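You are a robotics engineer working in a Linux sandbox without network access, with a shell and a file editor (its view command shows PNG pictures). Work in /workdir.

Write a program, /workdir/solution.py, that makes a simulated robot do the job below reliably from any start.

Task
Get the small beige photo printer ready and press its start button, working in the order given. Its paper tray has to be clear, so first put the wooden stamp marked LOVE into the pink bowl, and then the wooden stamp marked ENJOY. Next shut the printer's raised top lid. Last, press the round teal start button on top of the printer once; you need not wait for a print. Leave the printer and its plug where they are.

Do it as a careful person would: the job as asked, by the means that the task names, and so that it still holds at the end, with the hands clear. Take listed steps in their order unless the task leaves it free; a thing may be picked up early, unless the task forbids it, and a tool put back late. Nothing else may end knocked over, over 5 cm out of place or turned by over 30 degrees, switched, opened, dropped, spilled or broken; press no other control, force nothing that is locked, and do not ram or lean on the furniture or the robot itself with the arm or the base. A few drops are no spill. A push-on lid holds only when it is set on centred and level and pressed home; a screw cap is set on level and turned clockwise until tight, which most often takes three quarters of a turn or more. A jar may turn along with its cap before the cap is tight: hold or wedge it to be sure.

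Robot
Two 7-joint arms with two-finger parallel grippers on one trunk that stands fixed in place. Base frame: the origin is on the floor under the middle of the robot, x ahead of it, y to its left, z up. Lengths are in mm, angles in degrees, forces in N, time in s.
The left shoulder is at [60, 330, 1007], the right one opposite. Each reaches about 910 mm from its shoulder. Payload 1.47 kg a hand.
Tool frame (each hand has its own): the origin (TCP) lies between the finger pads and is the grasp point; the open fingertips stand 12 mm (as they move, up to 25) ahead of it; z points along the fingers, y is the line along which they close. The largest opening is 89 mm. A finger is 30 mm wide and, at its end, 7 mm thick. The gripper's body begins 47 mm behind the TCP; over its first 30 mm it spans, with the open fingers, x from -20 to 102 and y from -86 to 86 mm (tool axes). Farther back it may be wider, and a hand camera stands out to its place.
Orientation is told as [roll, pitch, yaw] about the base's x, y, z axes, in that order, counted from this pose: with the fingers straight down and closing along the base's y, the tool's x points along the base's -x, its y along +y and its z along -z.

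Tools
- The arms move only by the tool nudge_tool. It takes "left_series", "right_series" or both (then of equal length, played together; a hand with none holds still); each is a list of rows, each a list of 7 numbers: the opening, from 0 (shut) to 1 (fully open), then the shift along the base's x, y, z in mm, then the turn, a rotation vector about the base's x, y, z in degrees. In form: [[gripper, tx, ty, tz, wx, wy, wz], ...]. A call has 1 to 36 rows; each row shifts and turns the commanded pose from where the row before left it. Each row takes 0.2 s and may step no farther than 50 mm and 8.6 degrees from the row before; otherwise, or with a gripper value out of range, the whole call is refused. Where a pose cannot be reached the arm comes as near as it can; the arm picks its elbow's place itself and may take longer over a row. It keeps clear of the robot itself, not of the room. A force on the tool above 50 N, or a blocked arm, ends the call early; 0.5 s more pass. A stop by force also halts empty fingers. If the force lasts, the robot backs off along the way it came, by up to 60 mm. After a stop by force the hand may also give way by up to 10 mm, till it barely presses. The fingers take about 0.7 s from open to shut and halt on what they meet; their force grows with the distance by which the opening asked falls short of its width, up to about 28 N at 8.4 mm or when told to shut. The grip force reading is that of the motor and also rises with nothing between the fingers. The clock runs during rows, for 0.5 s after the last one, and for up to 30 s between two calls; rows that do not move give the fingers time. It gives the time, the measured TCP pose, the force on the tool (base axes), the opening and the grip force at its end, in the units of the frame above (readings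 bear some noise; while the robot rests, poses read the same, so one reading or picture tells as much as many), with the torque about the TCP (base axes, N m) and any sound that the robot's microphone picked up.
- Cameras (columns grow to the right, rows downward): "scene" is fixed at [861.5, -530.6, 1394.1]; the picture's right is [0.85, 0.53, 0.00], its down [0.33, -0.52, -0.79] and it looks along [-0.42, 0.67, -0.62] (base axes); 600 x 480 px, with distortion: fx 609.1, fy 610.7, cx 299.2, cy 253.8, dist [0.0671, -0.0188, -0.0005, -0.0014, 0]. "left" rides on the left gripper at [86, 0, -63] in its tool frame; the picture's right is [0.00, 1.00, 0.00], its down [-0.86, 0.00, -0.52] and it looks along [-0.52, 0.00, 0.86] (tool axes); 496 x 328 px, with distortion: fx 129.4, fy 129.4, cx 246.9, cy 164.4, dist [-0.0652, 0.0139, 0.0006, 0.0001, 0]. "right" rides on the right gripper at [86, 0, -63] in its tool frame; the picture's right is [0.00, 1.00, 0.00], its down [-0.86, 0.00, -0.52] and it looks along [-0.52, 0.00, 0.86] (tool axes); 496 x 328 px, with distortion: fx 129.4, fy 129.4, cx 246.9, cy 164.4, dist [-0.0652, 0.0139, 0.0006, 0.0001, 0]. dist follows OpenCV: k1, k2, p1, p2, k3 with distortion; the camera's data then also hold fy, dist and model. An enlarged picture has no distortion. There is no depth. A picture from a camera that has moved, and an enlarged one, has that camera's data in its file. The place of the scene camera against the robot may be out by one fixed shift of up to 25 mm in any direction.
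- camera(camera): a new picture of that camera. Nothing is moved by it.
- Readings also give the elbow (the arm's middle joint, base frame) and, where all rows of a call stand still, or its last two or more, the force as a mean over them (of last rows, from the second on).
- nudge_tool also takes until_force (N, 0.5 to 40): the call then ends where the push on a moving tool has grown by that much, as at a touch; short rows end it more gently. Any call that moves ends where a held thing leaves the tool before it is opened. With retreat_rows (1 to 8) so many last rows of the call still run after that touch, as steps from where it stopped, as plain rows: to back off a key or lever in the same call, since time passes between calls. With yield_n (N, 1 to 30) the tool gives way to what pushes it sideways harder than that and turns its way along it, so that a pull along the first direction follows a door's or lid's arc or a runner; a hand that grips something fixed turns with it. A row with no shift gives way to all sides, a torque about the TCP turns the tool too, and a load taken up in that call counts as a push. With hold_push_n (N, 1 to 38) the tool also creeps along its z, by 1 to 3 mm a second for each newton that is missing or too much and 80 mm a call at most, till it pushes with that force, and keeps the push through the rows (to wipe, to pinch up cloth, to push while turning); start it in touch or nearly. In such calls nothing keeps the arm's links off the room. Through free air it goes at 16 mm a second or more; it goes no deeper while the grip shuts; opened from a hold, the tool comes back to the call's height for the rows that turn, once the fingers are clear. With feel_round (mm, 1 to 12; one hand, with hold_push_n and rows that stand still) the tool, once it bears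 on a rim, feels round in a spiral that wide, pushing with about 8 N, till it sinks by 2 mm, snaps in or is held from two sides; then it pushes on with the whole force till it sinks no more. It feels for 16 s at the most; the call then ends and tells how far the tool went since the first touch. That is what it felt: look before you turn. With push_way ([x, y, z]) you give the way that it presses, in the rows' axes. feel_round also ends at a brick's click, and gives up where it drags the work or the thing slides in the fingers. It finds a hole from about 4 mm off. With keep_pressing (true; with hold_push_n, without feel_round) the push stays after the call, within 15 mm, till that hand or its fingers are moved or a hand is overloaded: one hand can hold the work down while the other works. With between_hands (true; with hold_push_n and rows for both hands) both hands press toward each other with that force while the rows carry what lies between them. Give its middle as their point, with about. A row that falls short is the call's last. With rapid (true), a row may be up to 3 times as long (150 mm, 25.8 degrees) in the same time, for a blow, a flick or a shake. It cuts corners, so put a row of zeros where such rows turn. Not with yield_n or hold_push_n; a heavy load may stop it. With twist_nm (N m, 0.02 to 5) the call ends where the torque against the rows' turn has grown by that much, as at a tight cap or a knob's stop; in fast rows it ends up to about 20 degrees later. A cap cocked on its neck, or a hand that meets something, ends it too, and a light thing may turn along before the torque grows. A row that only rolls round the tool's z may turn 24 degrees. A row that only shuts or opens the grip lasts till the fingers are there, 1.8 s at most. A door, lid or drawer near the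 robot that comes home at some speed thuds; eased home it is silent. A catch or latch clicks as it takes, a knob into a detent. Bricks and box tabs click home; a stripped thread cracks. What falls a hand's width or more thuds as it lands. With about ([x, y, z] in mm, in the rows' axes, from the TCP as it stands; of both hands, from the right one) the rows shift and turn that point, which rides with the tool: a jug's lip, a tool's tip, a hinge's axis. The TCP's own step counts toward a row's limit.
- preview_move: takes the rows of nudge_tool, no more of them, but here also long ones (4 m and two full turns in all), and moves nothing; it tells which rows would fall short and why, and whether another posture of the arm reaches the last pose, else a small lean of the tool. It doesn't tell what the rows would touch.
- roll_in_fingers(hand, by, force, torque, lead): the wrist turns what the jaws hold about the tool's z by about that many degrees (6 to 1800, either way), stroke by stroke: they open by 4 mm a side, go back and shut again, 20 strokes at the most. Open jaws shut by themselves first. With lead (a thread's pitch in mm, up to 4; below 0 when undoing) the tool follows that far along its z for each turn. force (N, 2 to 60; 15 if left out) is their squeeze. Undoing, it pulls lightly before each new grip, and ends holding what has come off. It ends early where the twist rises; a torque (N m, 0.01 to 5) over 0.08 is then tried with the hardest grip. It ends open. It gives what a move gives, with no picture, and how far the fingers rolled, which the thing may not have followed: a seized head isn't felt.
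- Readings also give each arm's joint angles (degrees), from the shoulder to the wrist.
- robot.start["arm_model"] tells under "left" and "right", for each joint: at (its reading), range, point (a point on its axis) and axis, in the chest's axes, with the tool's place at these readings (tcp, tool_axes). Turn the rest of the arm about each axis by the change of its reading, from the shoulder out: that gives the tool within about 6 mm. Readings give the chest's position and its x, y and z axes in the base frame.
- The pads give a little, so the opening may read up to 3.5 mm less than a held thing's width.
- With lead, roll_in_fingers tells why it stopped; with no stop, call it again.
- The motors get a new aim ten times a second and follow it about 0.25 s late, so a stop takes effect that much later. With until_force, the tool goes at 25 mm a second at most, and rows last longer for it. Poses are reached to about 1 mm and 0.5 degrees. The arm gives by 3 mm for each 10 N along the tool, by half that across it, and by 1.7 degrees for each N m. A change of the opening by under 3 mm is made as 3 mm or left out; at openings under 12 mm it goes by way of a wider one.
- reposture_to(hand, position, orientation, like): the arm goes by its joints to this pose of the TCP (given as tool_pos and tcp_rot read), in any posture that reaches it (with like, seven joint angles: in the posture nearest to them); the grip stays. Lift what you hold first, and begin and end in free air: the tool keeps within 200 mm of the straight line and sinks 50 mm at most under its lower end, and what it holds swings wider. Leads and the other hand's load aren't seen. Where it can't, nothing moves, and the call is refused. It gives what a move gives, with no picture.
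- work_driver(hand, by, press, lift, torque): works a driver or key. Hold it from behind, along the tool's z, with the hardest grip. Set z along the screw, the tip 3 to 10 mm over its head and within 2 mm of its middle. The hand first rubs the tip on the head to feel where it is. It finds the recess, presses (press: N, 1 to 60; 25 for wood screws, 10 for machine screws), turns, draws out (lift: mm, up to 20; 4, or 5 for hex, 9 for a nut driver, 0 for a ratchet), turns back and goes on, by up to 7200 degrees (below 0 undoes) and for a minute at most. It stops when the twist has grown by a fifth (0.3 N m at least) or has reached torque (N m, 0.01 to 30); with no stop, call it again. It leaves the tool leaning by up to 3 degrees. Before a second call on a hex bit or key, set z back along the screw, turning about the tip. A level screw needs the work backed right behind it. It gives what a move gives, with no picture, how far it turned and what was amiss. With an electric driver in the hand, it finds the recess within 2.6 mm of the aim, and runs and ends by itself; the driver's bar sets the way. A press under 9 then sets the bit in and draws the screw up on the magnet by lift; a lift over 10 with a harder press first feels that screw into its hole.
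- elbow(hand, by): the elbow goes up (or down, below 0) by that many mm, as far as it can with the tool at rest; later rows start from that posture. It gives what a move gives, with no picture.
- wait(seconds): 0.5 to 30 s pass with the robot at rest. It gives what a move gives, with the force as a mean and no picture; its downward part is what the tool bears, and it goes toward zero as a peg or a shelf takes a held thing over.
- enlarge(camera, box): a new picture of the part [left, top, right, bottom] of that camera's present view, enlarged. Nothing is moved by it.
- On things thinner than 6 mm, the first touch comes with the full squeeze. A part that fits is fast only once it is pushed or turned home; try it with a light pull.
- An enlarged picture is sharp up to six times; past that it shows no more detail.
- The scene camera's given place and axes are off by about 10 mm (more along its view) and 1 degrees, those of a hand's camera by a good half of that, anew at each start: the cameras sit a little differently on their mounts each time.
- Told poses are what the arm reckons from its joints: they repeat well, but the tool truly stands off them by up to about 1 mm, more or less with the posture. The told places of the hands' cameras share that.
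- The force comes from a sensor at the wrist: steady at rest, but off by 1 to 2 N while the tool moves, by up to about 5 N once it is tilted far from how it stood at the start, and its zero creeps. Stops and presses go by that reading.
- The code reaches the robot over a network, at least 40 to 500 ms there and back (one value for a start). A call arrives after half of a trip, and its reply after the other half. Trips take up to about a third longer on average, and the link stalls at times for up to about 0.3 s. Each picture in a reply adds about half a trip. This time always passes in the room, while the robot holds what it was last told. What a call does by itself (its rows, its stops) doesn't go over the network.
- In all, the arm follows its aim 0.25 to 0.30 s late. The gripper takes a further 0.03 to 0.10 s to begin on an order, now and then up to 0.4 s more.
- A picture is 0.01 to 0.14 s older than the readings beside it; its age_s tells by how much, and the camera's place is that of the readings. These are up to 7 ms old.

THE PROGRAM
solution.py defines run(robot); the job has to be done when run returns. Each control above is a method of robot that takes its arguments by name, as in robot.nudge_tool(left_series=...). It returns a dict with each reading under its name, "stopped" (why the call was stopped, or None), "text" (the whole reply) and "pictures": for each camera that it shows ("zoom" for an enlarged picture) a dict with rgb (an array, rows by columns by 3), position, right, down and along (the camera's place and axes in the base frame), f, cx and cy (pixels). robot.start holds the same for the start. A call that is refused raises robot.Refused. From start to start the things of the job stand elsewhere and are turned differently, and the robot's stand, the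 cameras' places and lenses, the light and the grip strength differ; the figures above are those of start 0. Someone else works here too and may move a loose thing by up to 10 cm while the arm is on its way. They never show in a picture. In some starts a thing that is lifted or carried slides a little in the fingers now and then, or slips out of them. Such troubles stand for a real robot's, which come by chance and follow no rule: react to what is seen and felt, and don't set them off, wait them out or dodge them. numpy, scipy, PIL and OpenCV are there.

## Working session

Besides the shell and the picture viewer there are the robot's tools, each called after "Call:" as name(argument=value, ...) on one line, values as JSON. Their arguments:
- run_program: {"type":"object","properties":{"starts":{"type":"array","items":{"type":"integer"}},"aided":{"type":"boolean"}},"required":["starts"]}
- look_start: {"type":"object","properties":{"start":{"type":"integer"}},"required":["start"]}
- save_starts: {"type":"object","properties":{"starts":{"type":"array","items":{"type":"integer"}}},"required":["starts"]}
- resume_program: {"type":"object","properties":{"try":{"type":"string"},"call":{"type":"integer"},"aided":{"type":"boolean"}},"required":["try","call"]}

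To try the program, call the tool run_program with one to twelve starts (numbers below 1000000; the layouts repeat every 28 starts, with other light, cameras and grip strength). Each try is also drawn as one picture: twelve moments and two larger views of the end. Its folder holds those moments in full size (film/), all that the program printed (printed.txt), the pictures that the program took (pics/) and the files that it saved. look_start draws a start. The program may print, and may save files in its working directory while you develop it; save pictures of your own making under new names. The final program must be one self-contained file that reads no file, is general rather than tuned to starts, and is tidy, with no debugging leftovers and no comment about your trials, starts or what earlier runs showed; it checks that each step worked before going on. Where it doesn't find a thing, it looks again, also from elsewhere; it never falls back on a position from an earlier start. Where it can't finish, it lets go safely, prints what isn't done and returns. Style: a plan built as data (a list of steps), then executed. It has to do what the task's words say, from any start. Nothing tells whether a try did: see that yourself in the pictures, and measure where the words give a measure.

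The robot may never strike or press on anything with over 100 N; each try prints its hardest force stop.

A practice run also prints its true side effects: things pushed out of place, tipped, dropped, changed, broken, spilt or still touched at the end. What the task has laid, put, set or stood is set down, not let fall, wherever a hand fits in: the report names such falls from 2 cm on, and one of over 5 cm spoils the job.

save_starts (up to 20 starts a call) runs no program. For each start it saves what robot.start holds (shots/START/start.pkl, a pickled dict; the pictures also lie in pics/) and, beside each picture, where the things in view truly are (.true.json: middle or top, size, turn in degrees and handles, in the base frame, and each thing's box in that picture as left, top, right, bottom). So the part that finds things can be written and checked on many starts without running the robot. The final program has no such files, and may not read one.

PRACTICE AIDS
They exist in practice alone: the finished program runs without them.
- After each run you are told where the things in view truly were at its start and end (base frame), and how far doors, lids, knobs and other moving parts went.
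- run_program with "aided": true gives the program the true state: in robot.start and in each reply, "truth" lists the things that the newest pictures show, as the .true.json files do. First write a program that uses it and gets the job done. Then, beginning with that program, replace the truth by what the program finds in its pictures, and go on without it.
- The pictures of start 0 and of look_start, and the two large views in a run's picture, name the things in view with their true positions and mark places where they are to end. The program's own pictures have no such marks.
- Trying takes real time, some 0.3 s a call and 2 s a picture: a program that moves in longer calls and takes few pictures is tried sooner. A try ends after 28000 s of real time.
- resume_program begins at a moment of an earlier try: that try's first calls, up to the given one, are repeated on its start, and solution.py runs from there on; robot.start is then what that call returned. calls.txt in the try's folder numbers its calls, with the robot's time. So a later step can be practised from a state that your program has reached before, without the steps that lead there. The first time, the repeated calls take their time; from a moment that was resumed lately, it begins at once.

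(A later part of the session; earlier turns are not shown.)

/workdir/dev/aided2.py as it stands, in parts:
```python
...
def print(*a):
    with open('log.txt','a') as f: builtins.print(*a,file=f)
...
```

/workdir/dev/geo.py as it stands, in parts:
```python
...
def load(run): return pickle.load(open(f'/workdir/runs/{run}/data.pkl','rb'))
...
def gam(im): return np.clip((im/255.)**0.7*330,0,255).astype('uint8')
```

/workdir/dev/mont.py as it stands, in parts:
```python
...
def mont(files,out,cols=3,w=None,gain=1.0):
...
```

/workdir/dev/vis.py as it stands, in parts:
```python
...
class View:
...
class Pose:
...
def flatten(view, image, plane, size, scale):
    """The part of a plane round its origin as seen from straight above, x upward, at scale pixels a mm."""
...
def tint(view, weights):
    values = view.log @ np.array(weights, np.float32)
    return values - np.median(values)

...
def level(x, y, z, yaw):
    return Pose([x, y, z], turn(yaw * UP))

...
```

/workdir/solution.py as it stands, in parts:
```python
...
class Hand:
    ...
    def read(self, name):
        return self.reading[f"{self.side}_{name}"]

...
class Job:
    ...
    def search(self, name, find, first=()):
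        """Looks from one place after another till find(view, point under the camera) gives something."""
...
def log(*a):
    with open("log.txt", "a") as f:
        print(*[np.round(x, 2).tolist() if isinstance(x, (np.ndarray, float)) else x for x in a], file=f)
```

```bash
cd /workdir && sed -n 325,500p solution.py
```

```text
    ink = np.exp(view.light - paper)
    pattern, smooth, found = lettering(word, 1, 0.7), blurred(ink - 1, 0.5 / pixel), []
    for guess in guesses:
        plan = view.flatten(smooth, guess @ STAMP_TOP, 44 + 2 * radius, 20 + 2 * radius, 1)
        plan[::2, ::2] += 0.03  # a faint grain, so that blank parts match nothing
        _, match, _, (column, row) = cv2.minMaxLoc(cv2.matchTemplate(plan, pattern, cv2.TM_CCOEFF_NORMED))
        found.append((match, guess @ Pose([radius - row, radius - column, 0])))
    rough = max(found, key=lambda pair: pair[0])[1]
    stiffness = (0.03 / np.array([30, 30, 30, roll, pitch, 30])) ** 2
    steps, change = np.diag([0.2, 0.2, 0.6, 0.8, 0.8, 0.5]), np.zeros(6)
    for blur in (1.0, 0.3):
        pattern, smooth = standardised(lettering(word, 2, np.hypot(blur, 0.8 * pixel))), blurred(ink, blur / pixel)

        def misfit(trial):
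            return standardised(sample(smooth, view.project(rough.changed(trial)(LABEL)))) - pattern

        for _ in range(8):
            slope = np.array([(misfit(change + step) - misfit(change - step)) / (2 * step.sum()) for step in steps])
            change -= np.linalg.solve(slope @ slope.T + np.diag(stiffness), slope @ misfit(change) + stiffness * change)
    match = 1 - misfit(change) @ misfit(change) / 2
    log("word", word, rough.changed(change).place, rough.changed(change).yaw, change[3:5], match)
    return rough.changed(change) if match > 0.85 else None


def find_clutter(view, harmless):
    """An image that is 1 on and near the outlines of things, except within the harmless outlines."""
    colours = blurred(view.colours, 1.0)
    steep = np.hypot(cv2.Sobel(colours, -1, 1, 0), cv2.Sobel(colours, -1, 0, 1)).max(2) > 0.4
    clutter = np.float32(steep)
    for points in harmless:
        hull = cv2.convexHull(np.int32(view.project(points)))
        cv2.fillConvexPoly(clutter, hull, 0)
        cv2.polylines(clutter, [hull], True, 0, 12)
    return cv2.dilate(clutter, np.ones((13, 13)))


# ------------------------------------------------------------------------------------------------- hands

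WIDE, NEAR, FINGERS = [68, 34, 428, 272], [128, 80, 368, 240], [138, 150, 358, 294]  # parts of a camera's view
STILL = np.zeros(6)


class Hand:
    def __init__(self, robot, side):
        self.robot, self.side, self.reading = robot, side, robot.start
        outward = 1 if side == "left" else -1
        self.shoulder = np.add(robot.start["chest position"], [60, 330 * outward, 0])
        self.rest = level(380, 380 * outward, self.shoulder[2] + 70) @ leaning(30)
        self.opening = FULL_OPENING
        self.load = None  # the width of what it holds
        self.mount = None

    def read(self, name):
        return self.reading[f"{self.side}_{name}"]

    @property
    def pose(self):
        axes = Rotation.from_euler("xyz", self.read("tcp_rot"), degrees=True).as_matrix()
        return Pose(self.read("tool_pos"), axes @ np.diag([-1.0, 1.0, -1.0]))

    def bearing(self, point):
        return np.degrees(np.arctan2(point[1] - self.shoulder[1], point[0] - self.shoulder[0]))

    def reaches(self, *poses):
        """Whether the arm can bring its wrist to where these poses of the tool need it."""
        for pose in poses:
            along = pose.axes[:, 2]
            wrist = pose.place - 247 * along - self.shoulder
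            across = wrist - along * (wrist @ along)
            if np.linalg.norm(wrist - 76 * across / np.linalg.norm(across)) > 638:
                return False
        return True

    def play(self, steps, **options):
        """Runs steps (a shift and a turn each). Returns whether they ran to their end."""
        for first in range(0, len(steps), 36):
            rows = [[self.opening / FULL_OPENING, *map(float, step)] for step in steps[first:first + 36]]
            self.reading = self.robot.nudge_tool(**{f"{self.side}_series": rows}, **options)
            log("  at", self.side, self.reading["t"], self.pose.place, self.read("ft_force"), self.read("gripper_width"), (self.reading["stopped"] or "")[:110], [l for l in self.reading["text"].split("\n") if "heard" in l])
            if self.load and self.read("gripper_width") < self.load - 5:
                self.load = None
                raise Trouble("the stamp slipped out of the fingers")
            if self.reading["stopped"]:
                return False
        return True

    def steps_through(self, poses, pace):
        """The steps, of pace mm at most, that lead straight from one pose to the next."""
        steps = []
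        for start, goal in zip([self.pose, *poses], poses):
            shift = goal.place - start.place
            rotation = Rotation.from_matrix(goal.axes @ start.axes.T).as_rotvec(degrees=True)
            count = int(max(np.linalg.norm(shift) / pace, np.linalg.norm(rotation) / 7)) + 1
            steps += [np.append(shift, rotation) / count] * count
        return steps

    def move(self, *poses, pace=35, **options):
        """Goes through the poses, in free air."""
        if not self.play(self.steps_through(poses, pace) + [STILL], **options):
            raise Trouble(f"the {self.side} hand met something on its way")
        if np.linalg.norm(self.pose.place - poses[-1].place) > 3:
            self.play([STILL] * 3)
        log("     off", self.pose.place - poses[-1].place)
        if np.linalg.norm(self.pose.place - poses[-1].place) > 8:
            raise Trouble(f"the {self.side} hand cannot reach its goal")

    def lower(self, depth, force):
        """Goes down slowly by depth at most. Returns whether it touched something."""
        return not self.play(self.steps_through([self.pose.raised(-depth)], 2), until_force=force)

    def lifted_to(self, z):
        """Its pose, raised to the height z if it is below that."""
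        return self.pose.raised(max(0, z - self.pose.place[2]))

    def grip(self, opening):
        self.opening, self.load = min(opening, FULL_OPENING), None
        self.play([STILL] * 2)

    def face_ahead(self):
        """Turns the camera to the front, the way that unwinds the last joint, and goes to rest."""
        axis = self.robot.start["arm_model"][self.side]["axis"][6]
        way = -np.sign(self.read("joint angles")[6] * axis[2])
        self.move(level(*self.rest.place, -90 * way) @ leaning(0), self.rest)

    def picture(self, box):
        picture = self.robot.enlarge(camera=self.side, box=box)["pictures"]["zoom"]
        keep(self, picture)
        return picture

    def look(self, box=NEAR):
        if self.mount is None:
            self.mount = find_mount(self.picture(FINGERS), self.pose)
        if self.mount is None:
            raise Trouble(f"the {self.side} camera does not show the fingers well")
        return View(self.picture(box), self.mount)


# --------------------------------------------------------------------------------------------------- job

VIEWPOINTS = [(500, 50), (560, -180), (560, 280), (640, 50), (450, -350), (450, 450)]
HAND_SHADOW = np.array([(x, y, 35) for x in range(-30, 141, 10) for y in range(-90, 91, 10) if x < 40 or abs(y) < 50])
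# The bowl is too small for both stamps to lie flat: the first leans on its near wall, the second on the first.
# For each: the pads' place on it (ahead, up), its offset from the bowl's middle, its pitch, its height over the rim.
BERTHS = [((5, 5), -15, 40, -17), ((-3, 3), 18, 38, -4)]


class Job:
    def __init__(self, robot):
        self.hands = [Hand(robot, "left"), Hand(robot, "right")]
        self.hand = self.hands[0]
        self.table = self.hand.shoulder[2] - 250  # a first guess, until the printer shows the true height
        self.printer = self.bowl = self.clutter = self.picked_from = None
        self.stamps = {}  # where each stamp was last seen
        self.in_bowl = []
        self.pressed = False

    # Going about

    def use(self, hand):
        if hand is not self.hand:
            self.withdraw()
            self.hand = hand

    def withdraw(self):
        self.hand.move(self.hand.lifted_to(self.table + 200), self.hand.rest)

    def let_go(self):
        """Puts back whatever the hand holds and lifts the hand clear."""
        hand = self.hand
        with suppress(Trouble):
            if hand.load:
                hand.move(hand.lifted_to(self.picked_from.place[2] + 35), self.picked_from.raised(35))
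        with suppress(Trouble):
            if hand.load:
                hand.lower(100, 2)
                hand.grip(hand.load + 8)
```

```bash
cd /workdir && cat runs/009_start24/log.txt; cat runs/009_start24/calls.txt | cut -c1-200; grep -il thud runs/009*/*.txt
```

```text
== turn the cameras to the table
  at left 6.2 [379.7, 379.2, 1077.7] [-0.3, -0.1, 0.5] 88.8  []
     off [-0.3, -0.8, 0.6]
  at right 12.5 [380.3, -381.1, 1077.1] [-1.2, 0.7, 0.2] 88.8  []
     off [0.3, -1.1, 0.0]
== find the printer
  at left 15.5 [456.4, 50.1, 989.1] [-0.1, 0.1, -0.2] 88.8  []
     off [-0.6, 0.1, 0.0]
  pic 0
mount [2.37, 1.47, 10.19, 0.03, 0.0, -0.11] 0.94
  pic 1
bowl [619.67, 192.99] 0.2 0.93
find printer 0.40498072 [681.0, -232.18, 893.1] -178.0
  at left 18.9 [517.5, -180.2, 988.6] [-0.1, -0.7, 0.3] 88.8  []
     off [0.5, -0.2, -0.5]
  pic 2
find printer 0.7652163 [774.9, -81.02, 827.1] -2.0
  at left 21.8 [692.5, -78.6, 959.1] [-0.1, -0.4, -0.4] 88.8  []
     off [0.57, 1.02, 0.0]
  pic 3
printer [775.36, -79.93, 829.06, -0.04] 0.75
== find the pink bowl
  at left 24.9 [575.7, 192.7, 992.0] [-0.3, 0.0, -0.1] 88.8  []
     off [-0.97, -0.29, -0.06]
  pic 4
bowl [619.98, 193.15] 0.22 1.0
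== put the stamp LOVE into the bowl
  at left 27.8 [638.0, -79.6, 931.4] [-0.5, -0.3, 0.0] 88.8  []
     off [0.64, 0.27, -0.66]
  pic 5
word LOVE [640.05, -80.14, 798.44] -0.39 [-0.03, 0.01] 0.99
  at left 29.9 [635.2, -79.7, 861.8] [-0.2, -0.4, -0.1] 80.0  []
     off [0.14, 0.39, 1.04]
  pic 6
word LOVE [640.1, -80.08, 798.59] -0.17 [-0.06, 0.02] 0.99
  at left 32.8 [635.4, -80.5, 820.8] [-0.5, -0.4, 0.4] 80.0  []
     off [0.29, -0.46, -0.12]
  pic 7
word LOVE [640.12, -80.38, 798.83] -0.03 [-0.1, 0.04] 0.99
  at left 34.3 [635.1, -80.9, 821.0] [-0.5, 0.0, 0.1] 58.0  []
  at left 35.7 [635.0, -80.4, 844.9] [-0.5, -0.4, -0.6] 58.0  []
     off [-0.1, 0.5, -0.33]
  at left 38.5 [580.4, 218.5, 858.3] [-0.5, -0.4, -0.4] 58.0  []
     off [-0.14, -0.3, 0.08]
  pic 8
bowl [619.84, 192.49] 0.19 0.78
word LOVE [584.83, 215.48, 836.08] -33.8 [-0.09, 0.84] 0.99
held [-6.5, 0.15, 21.91] [0.27, 0.53, 0.21]
  at left 40.6 [616.2, 194.2, 856.6] [0.2, 0.2, 0.0] 58.0  []
     off [0.69, -1.09, -0.09]
  pic 9
bowl [619.82, 192.23] 0.19 0.72
word LOVE [607.59, 200.13, 835.9] -33.92 [-0.08, 0.03] 0.98
held [-7.01, 0.11, 22.1] [-0.5, -0.04, 0.19]
  at left 41.8 [615.6, 195.7, 856.6] [0.2, 0.4, 0.0] 58.0  []
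     off [-0.28, 0.78, -0.2]
  at left 48.3 [616.2, 195.4, 804.0] [0.4, 0.4, 1.0] 58.0 stopped in row 30 (left hand): the force on the tool changed by as much as was asked; the commanded pose now l []
rest -17.85
  at left 49.5 [615.8, 195.2, 803.7] [0.2, -0.2, 0.3] 64.0  []
  at left 51.1 [615.3, 195.6, 848.6] [-0.2, 0.5, 0.5] 64.0  []
     off [-0.5, 0.4, -0.1]
  at left 53.5 [583.5, 216.7, 892.2] [-0.4, -0.1, -0.2] 88.8  []
     off [-0.58, 0.32, 0.14]
  pic 10
bowl [619.94, 192.45] 0.22 1.0
word LOVE [608.56, 200.75, 782.9] -34.36 [-0.22, 13.4] 0.98
== put the stamp ENJOY into the bowl
  at left 56.4 [638.0, -81.0, 931.5] [-0.2, -0.3, -0.3] 88.8  []
     off [0.64, -1.13, -0.56]
  pic 11
word ENJOY [694.85, -80.04, 798.48] -0.25 [-0.0, -0.01] 0.98
  at left 58.5 [682.8, -79.7, 858.7] [-0.4, -0.2, -0.3] 80.0  []
     off [0.95, 0.28, -0.1]
  pic 12
word ENJOY [695.31, -80.36, 798.64] -0.16 [-0.0, -0.0] 0.99
  at left 61.4 [681.8, -80.3, 818.5] [-0.1, -0.1, 0.2] 80.0  []
     off [-0.51, 0.03, -0.46]
  pic 13
word ENJOY [695.15, -80.36, 798.54] -0.09 [0.01, -0.01] 0.98
  at left 62.9 [681.9, -80.3, 818.8] [-0.3, -0.3, 0.3] 58.0  []
  at left 64.3 [681.8, -79.7, 843.3] [-0.5, -0.3, -0.7] 58.0  []
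     off [-0.1, 0.6, -0.02]
  at left 67.2 [574.5, 222.2, 856.6] [-0.5, -0.4, -0.6] 58.0  []
     off [0.47, -0.98, 0.28]
  pic 14
bowl [619.57, 192.66] 0.16 0.79
word ENJOY [586.04, 214.45, 836.2] -33.95 [-0.02, -0.36] 0.98
held [1.84, 0.02, 24.61] [0.49, -0.06, 0.44]
  at left 69.4 [635.6, 182.6, 860.6] [0.3, 0.2, 0.1] 58.0  []
     off [-0.38, 0.96, -0.08]
  pic 15
bowl [620.48, 192.19] 0.12 0.67
word ENJOY [634.03, 183.26, 835.82] -33.75 [-0.02, -0.11] 0.98
held [1.96, 0.32, 24.76] [0.13, 0.3, 0.15]
  at left 70.5 [636.1, 180.6, 860.4] [0.6, 0.4, 0.0] 58.0  []
     off [0.01, -1.31, -0.44]
  at left 75.7 [635.8, 181.9, 820.4] [0.1, 0.9, 0.0] 58.0 stopped in row 23 (left hand): the force on the tool changed by as much as was asked; the commanded pose now l []
rest -5.44
  at left 76.9 [636.1, 181.5, 820.9] [0.4, 0.3, 0.4] 64.0  []
  at left 78.5 [636.4, 181.3, 865.6] [0.3, -0.1, 0.2] 64.0  []
     off [0.3, -0.2, -0.3]
  at left 80.7 [583.1, 217.1, 892.2] [-0.1, -0.3, -0.3] 88.8  []
     off [-0.71, 0.55, 0.14]
  pic 16
bowl [621.53, 190.34] 0.17 1.0
word ENJOY [635.41, 180.67, 794.69] -36.2 [1.78, -7.44] 0.98
== shut the printer's lid
  at left 83.8 [379.7, 379.3, 1076.9] [-0.5, -0.1, -0.5] 88.8  []
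     off [-0.3, -0.7, -0.2]
  at right 87.6 [721.7, -79.8, 961.9] [-1.2, 0.4, 0.5] 88.8  []
     off [-0.66, 0.1, -0.16]
  pic 17
mount [1.02, 1.59, -15.36, -0.0, -0.44, -0.1] 0.97
  pic 18
printer [776.05, -80.08, 828.17, 0.05] 0.97
lid [9.0, 44.0]
  at right 90.1 [837.2, -119.9, 936.9] [-0.9, 0.3, 0.6] 0.0  []
     off [0.62, 0.12, 0.62]
  at right 92.1 [836.5, -120.0, 910.8] [-0.7, 0.3, 0.2] 0.0  []
     off [-0.08, 0.02, -0.48]
  at right 99.9 [807.0, -120.1, 862.2] [-1.6, 0.1, 3.1] 0.0  []
  at right 102.7 [807.0, -120.1, 862.1] [-3.6, -0.7, 6.2] 0.0  []
gap 0.78
  at right 104.1 [806.6, -119.9, 897.3] [-1.0, 0.4, 0.3] 0.0  []
  at right 105.3 [806.7, -120.0, 897.4] [-1.1, 0.4, 0.3] 0.0  []
     off [-0.3, 0.1, -4.7]
  at right 107.0 [723.2, -80.1, 962.2] [-0.6, 0.6, 0.1] 88.8  []
     off [0.15, 0.03, 0.14]
  pic 19
printer [775.98, -80.13, 828.36, -0.01] 0.97
lid 0
== press the start button
  at right 108.8 [733.1, -142.5, 891.2] [-0.7, 0.5, 0.6] 88.8  []
     off [0.13, -0.38, -0.86]
  pic 20
button [0.81, 0.7] 1.0
  at right 110.2 [777.0, -141.0, 888.0] [-0.7, 0.4, 0.6] 0.0  []
     off [-0.27, 0.42, 0.49]
  at right 112.0 [777.6, -141.6, 865.7] [-0.7, 0.1, 0.3] 0.0  []
     off [0.33, -0.18, 0.19]
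  at right 113.2 [777.8, -141.5, 863.9] [-1.0, 0.3, 0.4] 0.0  []
  at right 114.4 [777.4, -141.4, 863.0] [-0.8, 0.1, 0.6] 0.0  []
  at right 115.5 [777.5, -141.3, 862.5] [-0.2, 0.4, 1.2] 0.0  []
  at right 116.7 [777.5, -141.4, 861.0] [-0.5, 0.2, 1.9] 0.0  []
  at right 117.9 [777.5, -141.4, 860.6] [-0.3, 0.2, 2.3] 0.0  ['heard: click']
  at right 119.3 [778.1, -140.9, 886.6] [-0.9, 0.1, 0.2] 0.0  []
     off [0.83, 0.52, -0.91]
== take the hands clear
  at right 123.5 [379.6, -380.7, 1076.5] [-0.4, 0.2, 0.0] 0.0  []
     off [-0.4, -0.7, -0.6]
1 6.2 s nudge_tool
2 12.5 s nudge_tool
3 15.5 s nudge_tool
4 15.6 s enlarge
5 16.0 s enlarge
6 18.9 s nudge_tool
7 18.9 s enlarge
8 21.8 s nudge_tool
9 21.8 s enlarge
10 24.9 s nudge_tool
11 24.9 s enlarge
12 27.8 s nudge_tool
13 27.8 s enlarge
14 29.9 s nudge_tool
15 30.0 s enlarge
16 32.8 s nudge_tool
17 32.8 s enlarge
18 34.3 s nudge_tool
19 35.7 s nudge_tool
20 38.5 s nudge_tool
21 38.5 s enlarge
22 40.6 s nudge_tool
23 40.7 s enlarge
24 41.8 s nudge_tool
25 48.3 s nudge_tool
26 49.5 s nudge_tool
27 51.1 s nudge_tool
28 53.5 s nudge_tool
29 53.5 s enlarge
30 56.4 s nudge_tool
31 56.5 s enlarge
32 58.5 s nudge_tool
33 58.6 s enlarge
34 61.4 s nudge_tool
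35 61.4 s enlarge
36 62.9 s nudge_tool
37 64.3 s nudge_tool
38 67.2 s nudge_tool
39 67.3 s enlarge
40 69.4 s nudge_tool
41 69.4 s enlarge
42 70.5 s nudge_tool
43 75.7 s nudge_tool
44 76.9 s nudge_tool
45 78.5 s nudge_tool
46 80.7 s nudge_tool
47 80.7 s enlarge
48 83.8 s nudge_tool
49 87.6 s nudge_tool
50 87.7 s enlarge
51 88.1 s enlarge
52 90.1 s nudge_tool
53 92.1 s nudge_tool
54 99.9 s nudge_tool
55 102.7 s nudge_tool
56 104.1 s nudge_tool
57 105.3 s nudge_tool
58 107.0 s nudge_tool
59 107.1 s enlarge
60 108.8 s nudge_tool
61 108.8 s enlarge
62 110.2 s nudge_tool
63 112.0 s nudge_tool
64 113.2 s nudge_tool
65 114.4 s nudge_tool
66 115.5 s nudge_tool
67 116.7 s nudge_tool
68 117.9 s nudge_tool
69 119.3 s nudge_tool
70 123.5 s nudge_tool
runs/009_start28/log.txt
runs/009_start31/log.txt
runs/009_start32/log.txt
runs/009_start33/log.txt
```

```bash
cd /workdir && for s in 24 26 28 29 30 31 32 33; do echo "--- $s"; grep -E "thud|click|held|TROUBLE|gap|rest" runs/009_start$s/log.txt | cut -c1-160; done
```

```text
--- 24
held [-6.5, 0.15, 21.91] [0.27, 0.53, 0.21]
held [-7.01, 0.11, 22.1] [-0.5, -0.04, 0.19]
rest -17.85
held [1.84, 0.02, 24.61] [0.49, -0.06, 0.44]
held [1.96, 0.32, 24.76] [0.13, 0.3, 0.15]
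rest -5.44
gap 0.78
  at right 117.9 [777.5, -141.4, 860.6] [-0.3, 0.2, 2.3] 0.0  ['heard: click']
--- 26
held [-6.86, 0.06, 21.71] [-0.18, 0.65, -0.33]
held [-7.2, 0.4, 21.65] [-0.34, 0.34, -0.05]
rest -17.92
held [-1.48, 0.34, 30.6] [-2.12, 0.93, 5.08]
held [-2.21, 0.12, 30.71] [-0.73, -0.22, 0.11]
rest -6.88
gap 1.17
  at right 123.3 [776.8, -142.5, 860.5] [0.4, 0.0, 2.1] 0.0  ['heard: click']
--- 28
held [-6.65, -0.04, 21.04] [0.09, -0.46, -0.11]
held [-6.75, -0.07, 21.11] [-0.1, -0.02, 0.07]
rest -17.85
held [1.48, -0.35, 25.52] [-0.17, 0.65, 0.11]
held [1.85, 0.0, 25.6] [0.37, 0.35, 0.08]
rest -7.88
  at right 101.7 [807.0, -120.7, 862.1] [-0.7, -0.4, 1.7] 0.0  ['heard: thud']
gap 0.53
  at right 121.3 [777.4, -142.4, 859.9] [-0.2, -0.4, 2.2] 0.0  ['heard: click']
--- 29
held [-6.33, 0.28, 21.81] [0.58, 0.38, 0.04]
held [-6.75, -0.31, 22.04] [-0.42, -0.59, 0.24]
rest -16.97
held [-0.63, 0.21, 30.54] [-1.99, 1.13, 5.61]
held [-0.7, 0.27, 29.68] [-0.07, 0.06, -0.86]
rest -6.32
gap 0.9
  at right 143.4 [777.2, -191.4, 860.8] [1.7, 1.0, 2.3] 0.0  ['heard: click']
--- 30
held [-6.03, -0.33, 21.29] [-0.48, 0.21, -0.36]
held [-6.93, -0.36, 20.93] [-0.9, -0.03, -0.36]
rest -17.15
held [1.67, -0.34, 24.59] [0.62, 0.0, 0.18]
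held [1.53, -0.35, 24.59] [-0.14, -0.01, 0.0]
rest -4.8
gap 0.86
  at right 129.5 [777.5, -142.6, 860.2] [0.0, 0.2, 2.8] 0.0  ['heard: click']
--- 31
held [-8.11, 0.14, 24.48] [-0.55, -0.58, 2.74]
held [-7.75, 0.23, 24.44] [0.36, 0.08, -0.04]
rest -16.12
held [1.54, -0.08, 24.31] [0.73, -0.86, 0.44]
held [0.99, 0.15, 24.24] [-0.54, 0.23, -0.07]
rest -4.53
  at right 109.1 [803.1, -70.6, 863.1] [-0.9, -0.7, 2.7] 0.0  ['heard: thud']
gap 0.69
  at right 127.9 [778.3, -92.2, 861.6] [0.2, -0.2, 2.1] 0.0  ['heard: click']
--- 32
held [-6.55, 0.19, 20.79] [0.34, 0.38, -0.08]
held [-6.61, 0.14, 21.34] [-0.06, -0.05, 0.56]
rest -15.83
held [2.18, -0.44, 25.22] [0.99, -0.84, 0.13]
held [1.95, -0.3, 25.72] [-0.22, 0.15, 0.5]
rest -4.96
  at right 105.5 [809.7, -169.4, 862.3] [0.1, 0.7, 1.3] 0.0  ['heard: thud']
gap -0.11
  at right 124.4 [778.5, -191.7, 860.5] [0.5, 0.9, 1.0] 0.0  ['heard: click']
--- 33
held [-7.07, 0.45, 21.85] [-0.3, -0.19, 0.13]
held [-7.2, 0.51, 21.3] [-0.13, 0.06, -0.56]
rest -16.51
held [1.13, 0.42, 24.56] [0.56, 0.05, 0.32]
held [1.09, -0.13, 24.05] [-0.04, -0.55, -0.51]
rest -6.7
  at right 106.4 [806.0, -169.5, 863.2] [-0.7, 0.2, 2.4] 0.0  ['heard: thud']
gap 0.53
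  at right 126.1 [777.4, -191.2, 861.7] [-0.6, 0.2, 1.9] 0.0  ['heard: click']
```

```bash
cd /workdir && ls runs/009_start24; cat runs/009_start24/printed.txt; grep -B4 -A3 thud runs/009_start28/log.txt runs/009_start31/log.txt | cut -c1-220
```

```text
calls.txt
data.pkl
film
film.png
log.txt
pics
printed.txt
solution.py
Done.
runs/009_start28/log.txt-  at right 92.0 [836.1, -120.4, 936.4] [-0.1, -0.2, -0.3] 0.0  []
runs/009_start28/log.txt-     off [0.06, 0.0, -0.13]
runs/009_start28/log.txt-  at right 93.8 [835.8, -120.3, 910.8] [-0.1, -0.1, 0.0] 0.0  []
runs/009_start28/log.txt-     off [-0.24, 0.1, -0.73]
runs/009_start28/log.txt:  at right 101.7 [807.0, -120.7, 862.1] [-0.7, -0.4, 1.7] 0.0  ['heard: thud']
runs/009_start28/log.txt-  at right 104.5 [806.9, -120.7, 862.1] [-2.2, -0.9, 5.2] 0.0  []
runs/009_start28/log.txt-gap 0.53
runs/009_start28/log.txt-  at right 105.9 [806.5, -121.0, 897.2] [-0.1, -0.3, 0.0] 0.0  []
--
runs/009_start31/log.txt-  at right 99.4 [832.5, -72.2, 937.0] [-0.4, -0.1, -0.1] 0.0  []
runs/009_start31/log.txt-     off [0.05, -0.87, -0.37]
runs/009_start31/log.txt-  at right 101.3 [832.4, -71.2, 913.6] [-0.2, -0.2, -0.1] 0.0  []
runs/009_start31/log.txt-     off [-0.05, 0.13, 1.23]
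runs/009_start31/log.txt:  at right 109.1 [803.1, -70.6, 863.1] [-0.9, -0.7, 2.7] 0.0  ['heard: thud']
runs/009_start31/log.txt-  at right 112.0 [803.1, -70.6, 863.1] [-2.5, -1.5, 5.9] 0.0  []
runs/009_start31/log.txt-gap 0.69
runs/009_start31/log.txt-  at right 113.4 [803.5, -70.9, 897.7] [-0.2, 0.0, 0.0] 0.0  []
```

```bash
cd /workdir
cp solution.py dev/v009.py; ls shots/0 shots/0/pics; cat dev/mont.py; python3 - <<'EOF'
import json,glob
import numpy as np, matplotlib
EOF
python3 - <<'EOF'
import json,glob
for s in range(28):
    f=glob.glob(f'/workdir/shots/{s}/pics/*scene*.true.json')[0]
    d=json.load(open(f))
    if s==0: print(json.dumps(d)[:2500])
EOF
```

```text
shots/0:
pics
start.pkl

shots/0/pics:
000_left.json
000_left.png
000_left.true.json
000_right.json
000_right.png
000_right.true.json
000_scene.json
000_scene.png
000_scene.true.json
import sys,numpy as np
from PIL import Image,ImageDraw
def mont(files,out,cols=3,w=None,gain=1.0):
    ims=[Image.open(f).convert('RGB') if isinstance(f,str) else Image.fromarray(f) for f in files]
    if w: ims=[i.resize((w,int(i.height*w/i.width)),Image.LANCZOS) for i in ims]
    W=max(i.width for i in ims);H=max(i.height for i in ims)
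    M=Image.new('RGB',(W*cols,H*((len(ims)+cols-1)//cols)))
    for k,(i,f) in enumerate(zip(ims,files)):
        if gain!=1: i=Image.fromarray(np.clip(np.array(i)*gain,0,255).astype('uint8'))
        M.paste(i,(k%cols*W,k//cols*H))
        if isinstance(f,str): ImageDraw.Draw(M).text((k%cols*W+3,k//cols*H+3),'/'.join(f.split('/')[-3:]).replace('pics/',''),fill=(255,255,0))
    M.save(out)
if __name__=='__main__': mont(sys.argv[3:],sys.argv[1],int(sys.argv[2]))
{"time_s": 0.0, "things": [{"name": "love stamp", "centre": [640.0, -80.0, 799.0], "size": [58.0, 34.0, 28.0], "yaw": -90.0, "tilt": 0, "foot_top_z": [785.0, 813.0], "box": [308, 365, 353, 418]}, {"name": "pink bead bowl", "centre": [516.0, 95.0, 780.0], "size": [108.0, 105.0, 41.0], "yaw": -46.0, "tilt": 0, "foot_top_z": [760.0, 801.0], "box": [280, 257, 350, 313]}, {"name": "enjoy stamp", "centre": [695.0, -80.0, 799.0], "size": [58.0, 34.0, 28.0], "yaw": -90.0, "tilt": 0, "foot_top_z": [785.0, 813.0], "box": [347, 383, 393, 439]}, {"name": "printer lid", "centre": [839.0, -80.0, 859.0], "handles": [[821.0, -80.0, 888.0]], "moves": "turns", "axis": [0.0, 1.0, 0.0], "pivot": [866.0, -80.0, 831.0], "now": 44.7, "shut_open": [0.0, 100.0], "box": [456, 371, 536, 511]}, {"name": "print key", "centre": [776.0, -142.0, 831.0], "handles": [[776.0, -142.0, 834.0]], "moves": "slides", "axis": [0.0, 0.0, -1.0], "now": -0.0, "shut_open": [0.0, 3.0], "box": [407, 459, 424, 476]}]}Traceback (most recent call last):
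  File "<stdin>", line 2, in <module>
ModuleNotFoundError: No module named 'matplotlib'
```

```bash
cd /workdir && python3 - <<'EOF'
import sys; sys.path.insert(0,'dev')
from mont import mont
from PIL import Image
import numpy as np
ims=[]
for s in [0,3,6,9,12,15,18,21,23,24,26,27]:
    a=np.array(Image.open(f'shots/{s}/pics/000_scene.png').convert('RGB'))[130:480,100:600]
    ims.append(a)
mont(ims,'/tmp/m.png',3)
EOF
```

```text
(no output)
```

View /tmp/m.png

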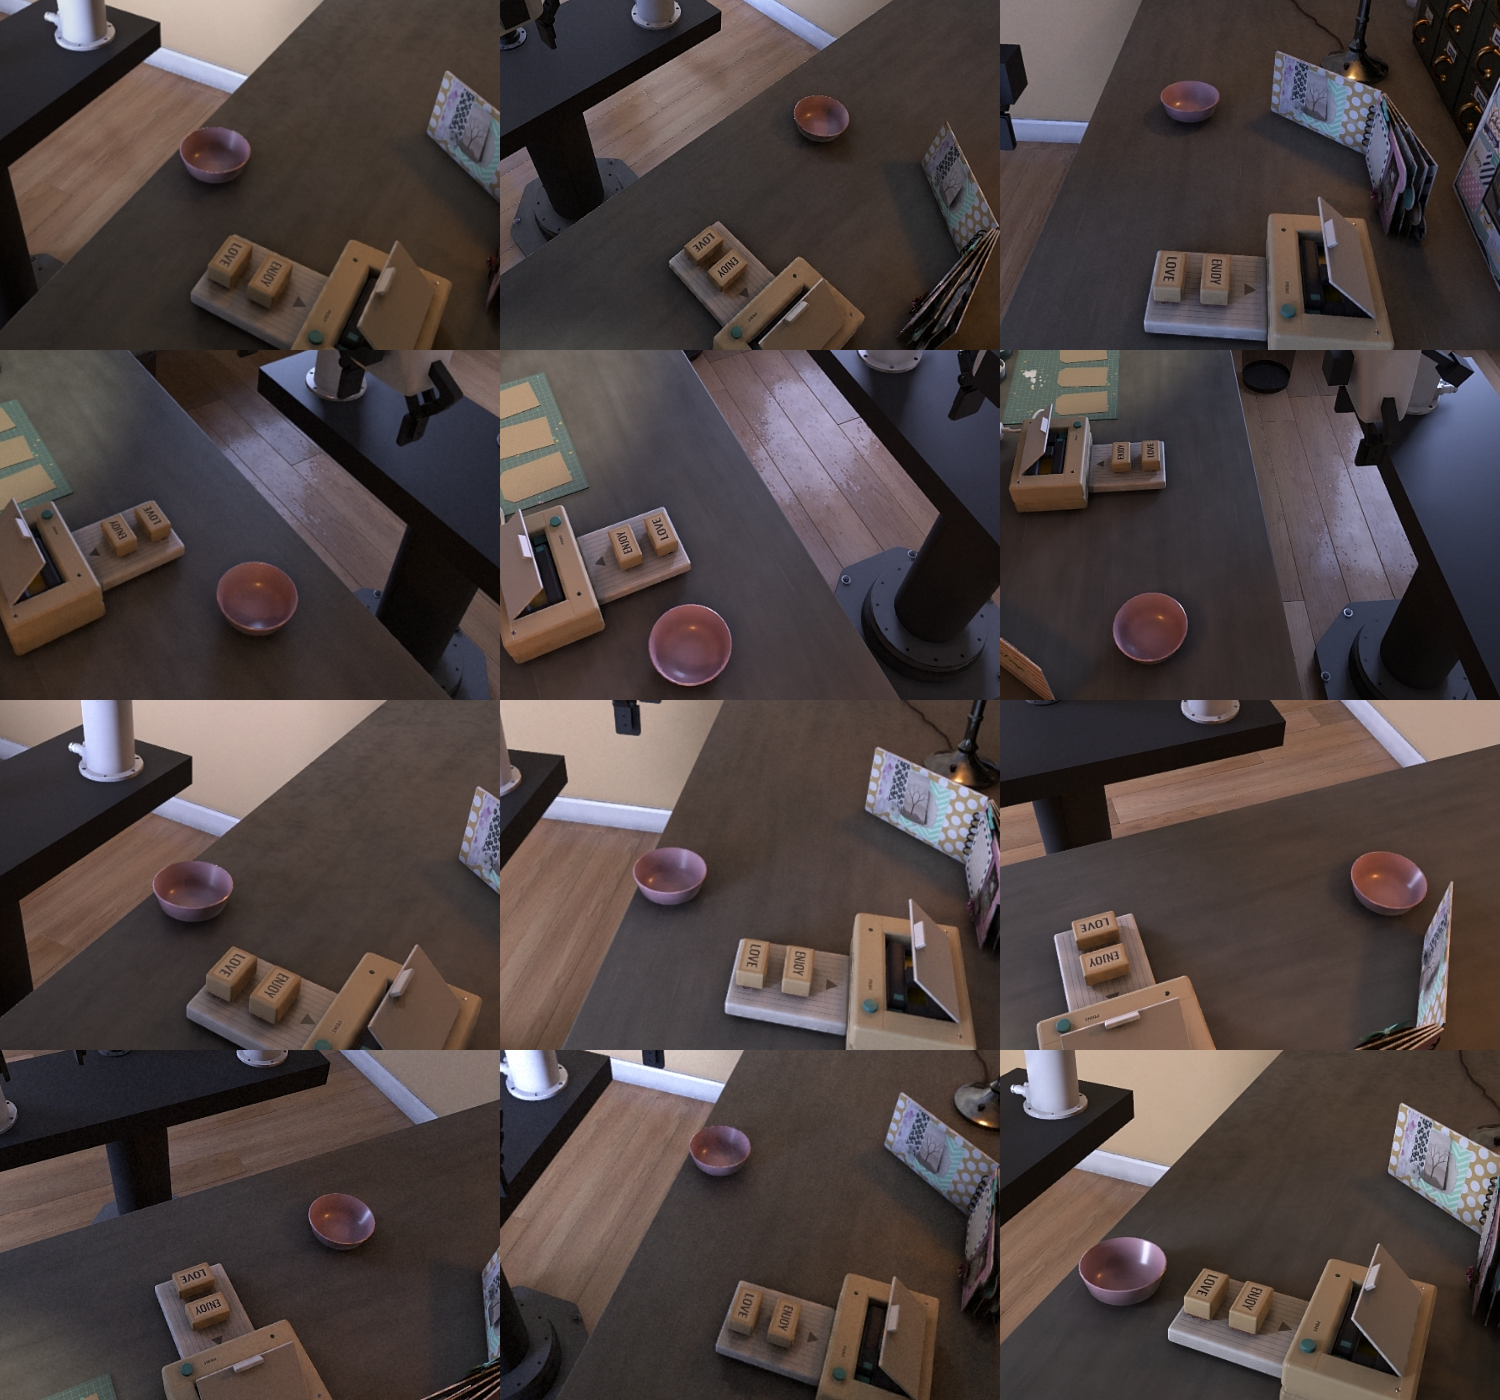

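```bash
cd /workdir && cat > dev/twood.py <<'EOF'
import sys,pickle,re,glob,importlib.util
import numpy as np,cv2
sys.path.insert(0,'/workdir/dev')
from mont import mont
from geo import gam
spec=importlib.util.spec_from_file_location('S','/workdir/dev/v009.py');S=importlib.util.module_from_spec(spec);spec.loader.exec_module(S)
S.log=lambda *a:None
ims=[]
for r in sorted(glob.glob('/workdir/runs/009_*'))+sorted(glob.glob('/workdir/runs/008_*')):
    D=pickle.load(open(r+'/data.pkl','rb'))
    L=open(r+'/log.txt').read().split('\n')
    for i,l in enumerate(L):
        m=re.match(r'  pic (\d+)',l)
        if m and L[i+1].startswith('bowl') and abs(D[int(m[1])]['pos'][2]-892)<4:
            d=D[int(m[1])]; v=S.View(d['pic'],d['mount'])
            b=np.array(eval(re.search(r'\[.*?\]',L[i+1])[0])+[801.])
            yaw=S.Pose(d['pos'],d['rot']).yaw+180
            yaw=np.degrees(np.arctan2(d['rot'][1,0],d['rot'][0,0]))
            t=v.tint(0.5,0.5,-1)
            pl=S.level(*b,yaw)
            f=v.flatten(t,pl,140,140,1)
            rgb=v.flatten(d['pic']['rgb'],pl,140,140,1)
            yy,xx=np.mgrid[-69.5:70,-69.5:70]; rr=np.hypot(xx,yy)
            ref=np.median(f[(rr>46)&(rr<52)])
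            mask=(f>ref+0.12)&(rr<52)
            print(r[-11:],m[1],'ref %.2f'%ref,'wood %.2f'%np.median(f[mask]),mask.sum(),'ahead %.1f'%-yy[mask].mean())
            ims+=[gam(rgb),np.dstack([np.clip((f-ref)*500+60,0,255).astype('uint8')]*2+[mask.astype('uint8')*255])]
mont(ims,'/tmp/m.png',8)
EOF
python3 dev/twood.py
```

```text
009_start24 10 ref -0.01 wood 0.28 5172 ahead -6.1
009_start24 16 ref 0.00 wood 0.29 5874 ahead -1.3
009_start26 10 ref -0.06 wood 0.23 4470 ahead -15.3
009_start26 17 ref -0.03 wood 0.28 5043 ahead -4.7
009_start28 10 ref -0.06 wood 0.25 4983 ahead -11.6
009_start28 16 ref -0.06 wood 0.24 6519 ahead -3.3
009_start29 10 ref 0.05 wood 0.31 4873 ahead -8.5
009_start29 16 ref 0.07 wood 0.34 5940 ahead -2.3
009_start30 10 ref -0.02 wood 0.26 4872 ahead -8.8
009_start30 16 ref -0.01 wood 0.25 5722 ahead -2.6
009_start31 10 ref 0.02 wood 0.29 4181 ahead -8.8
009_start31 17 ref 0.01 wood 0.23 5917 ahead -0.2
009_start32 10 ref 0.01 wood 0.33 4727 ahead -11.7
009_start32 16 ref 0.04 wood 0.35 5687 ahead -3.9
009_start33 9 ref -0.04 wood 0.23 4618 ahead -14.0
009_start33 15 ref -0.02 wood 0.25 6147 ahead -3.9
008_start19 9 ref -0.07 wood 0.32 4337 ahead -12.5
008_start19 15 ref -0.03 wood 0.42 4442 ahead -4.1
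008_start20 9 ref 0.01 wood 0.42 3908 ahead -17.6
008_start20 15 ref 0.03 wood 0.47 4579 ahead -6.8
008_start21 9 ref -0.09 wood 0.20 4748 ahead -13.7
008_start21 15 ref -0.09 wood 0.19 6455 ahead -3.6
008_start22 10 ref -0.06 wood 0.32 4425 ahead -17.3
008_start22 16 ref -0.03 wood 0.31 5907 ahead -4.4
008_start23 9 ref 0.06 wood 0.43 3850 ahead -17.9
008_start23 15 ref 0.07 wood 0.46 4647 ahead -6.6
008_start27 9 ref -0.04 wood 0.29 5015 ahead -13.9
008_start27 16 ref -0.01 wood 0.29 6680 ahead -3.4
```

View /tmp/m.png

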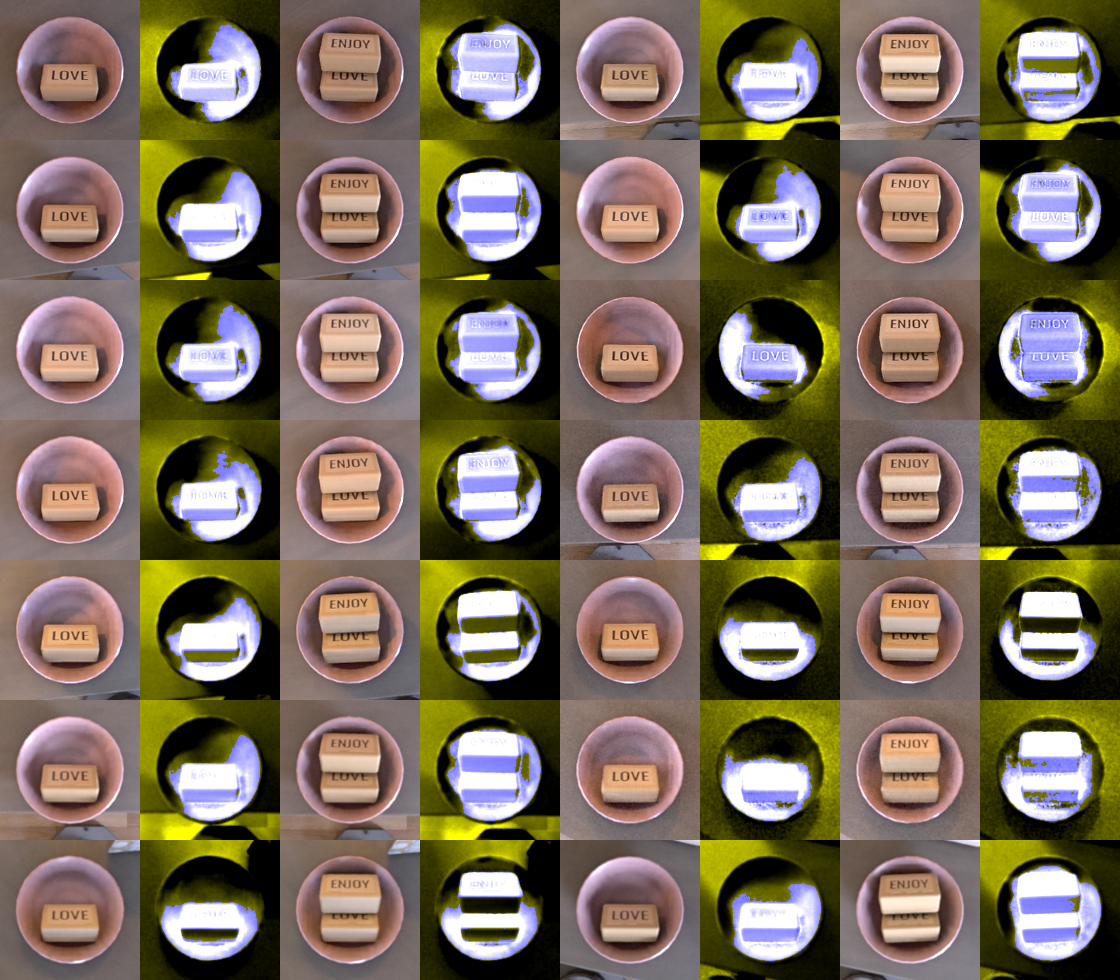

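```bash
cd /workdir && sed -i 's/t=v.tint(0.5,0.5,-1)/t=-v.tint(1,-2,1)/; s/f>ref+0.12/f>ref+0.16/; s/(rr<52)$/(rr<50)/' dev/twood.py && python3 dev/twood.py
```

```text
009_start24 10 ref -0.31 wood 0.04 2275 ahead -13.6
009_start24 16 ref -0.30 wood 0.06 4249 ahead 1.9
009_start26 10 ref -0.30 wood 0.06 2128 ahead -12.8
009_start26 17 ref -0.30 wood 0.08 4099 ahead 2.7
009_start28 10 ref -0.29 wood 0.08 2152 ahead -14.2
009_start28 16 ref -0.28 wood 0.10 4085 ahead 1.7
009_start29 10 ref -0.31 wood 0.05 2232 ahead -14.1
009_start29 16 ref -0.30 wood 0.07 4167 ahead 1.8
009_start30 10 ref -0.31 wood 0.04 2156 ahead -13.3
009_start30 16 ref -0.29 wood 0.07 4055 ahead 2.6
009_start31 10 ref -0.30 wood 0.05 2536 ahead -13.3
009_start31 17 ref -0.29 wood 0.06 4714 ahead 1.9
009_start32 10 ref -0.31 wood 0.05 2596 ahead -14.7
009_start32 16 ref -0.30 wood 0.08 4460 ahead 1.1
009_start33 9 ref -0.30 wood 0.07 2160 ahead -13.4
009_start33 15 ref -0.28 wood 0.10 4060 ahead 2.7
008_start19 9 ref -0.32 wood 0.04 2944 ahead -17.4
008_start19 15 ref -0.30 wood 0.07 4541 ahead -0.4
008_start20 9 ref -0.32 wood 0.04 2629 ahead -15.1
008_start20 15 ref -0.30 wood 0.06 4198 ahead 1.2
008_start21 9 ref -0.29 wood 0.06 2182 ahead -13.7
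008_start21 15 ref -0.28 wood 0.10 4149 ahead 2.1
008_start22 10 ref -0.31 wood 0.08 2474 ahead -14.3
008_start22 16 ref -0.29 wood 0.09 4431 ahead 1.4
008_start23 9 ref -0.30 wood 0.03 2613 ahead -15.2
008_start23 15 ref -0.29 wood 0.03 4461 ahead 0.5
008_start27 9 ref -0.29 wood 0.05 2180 ahead -14.2
008_start27 16 ref -0.27 wood 0.10 4144 ahead 2.3
```

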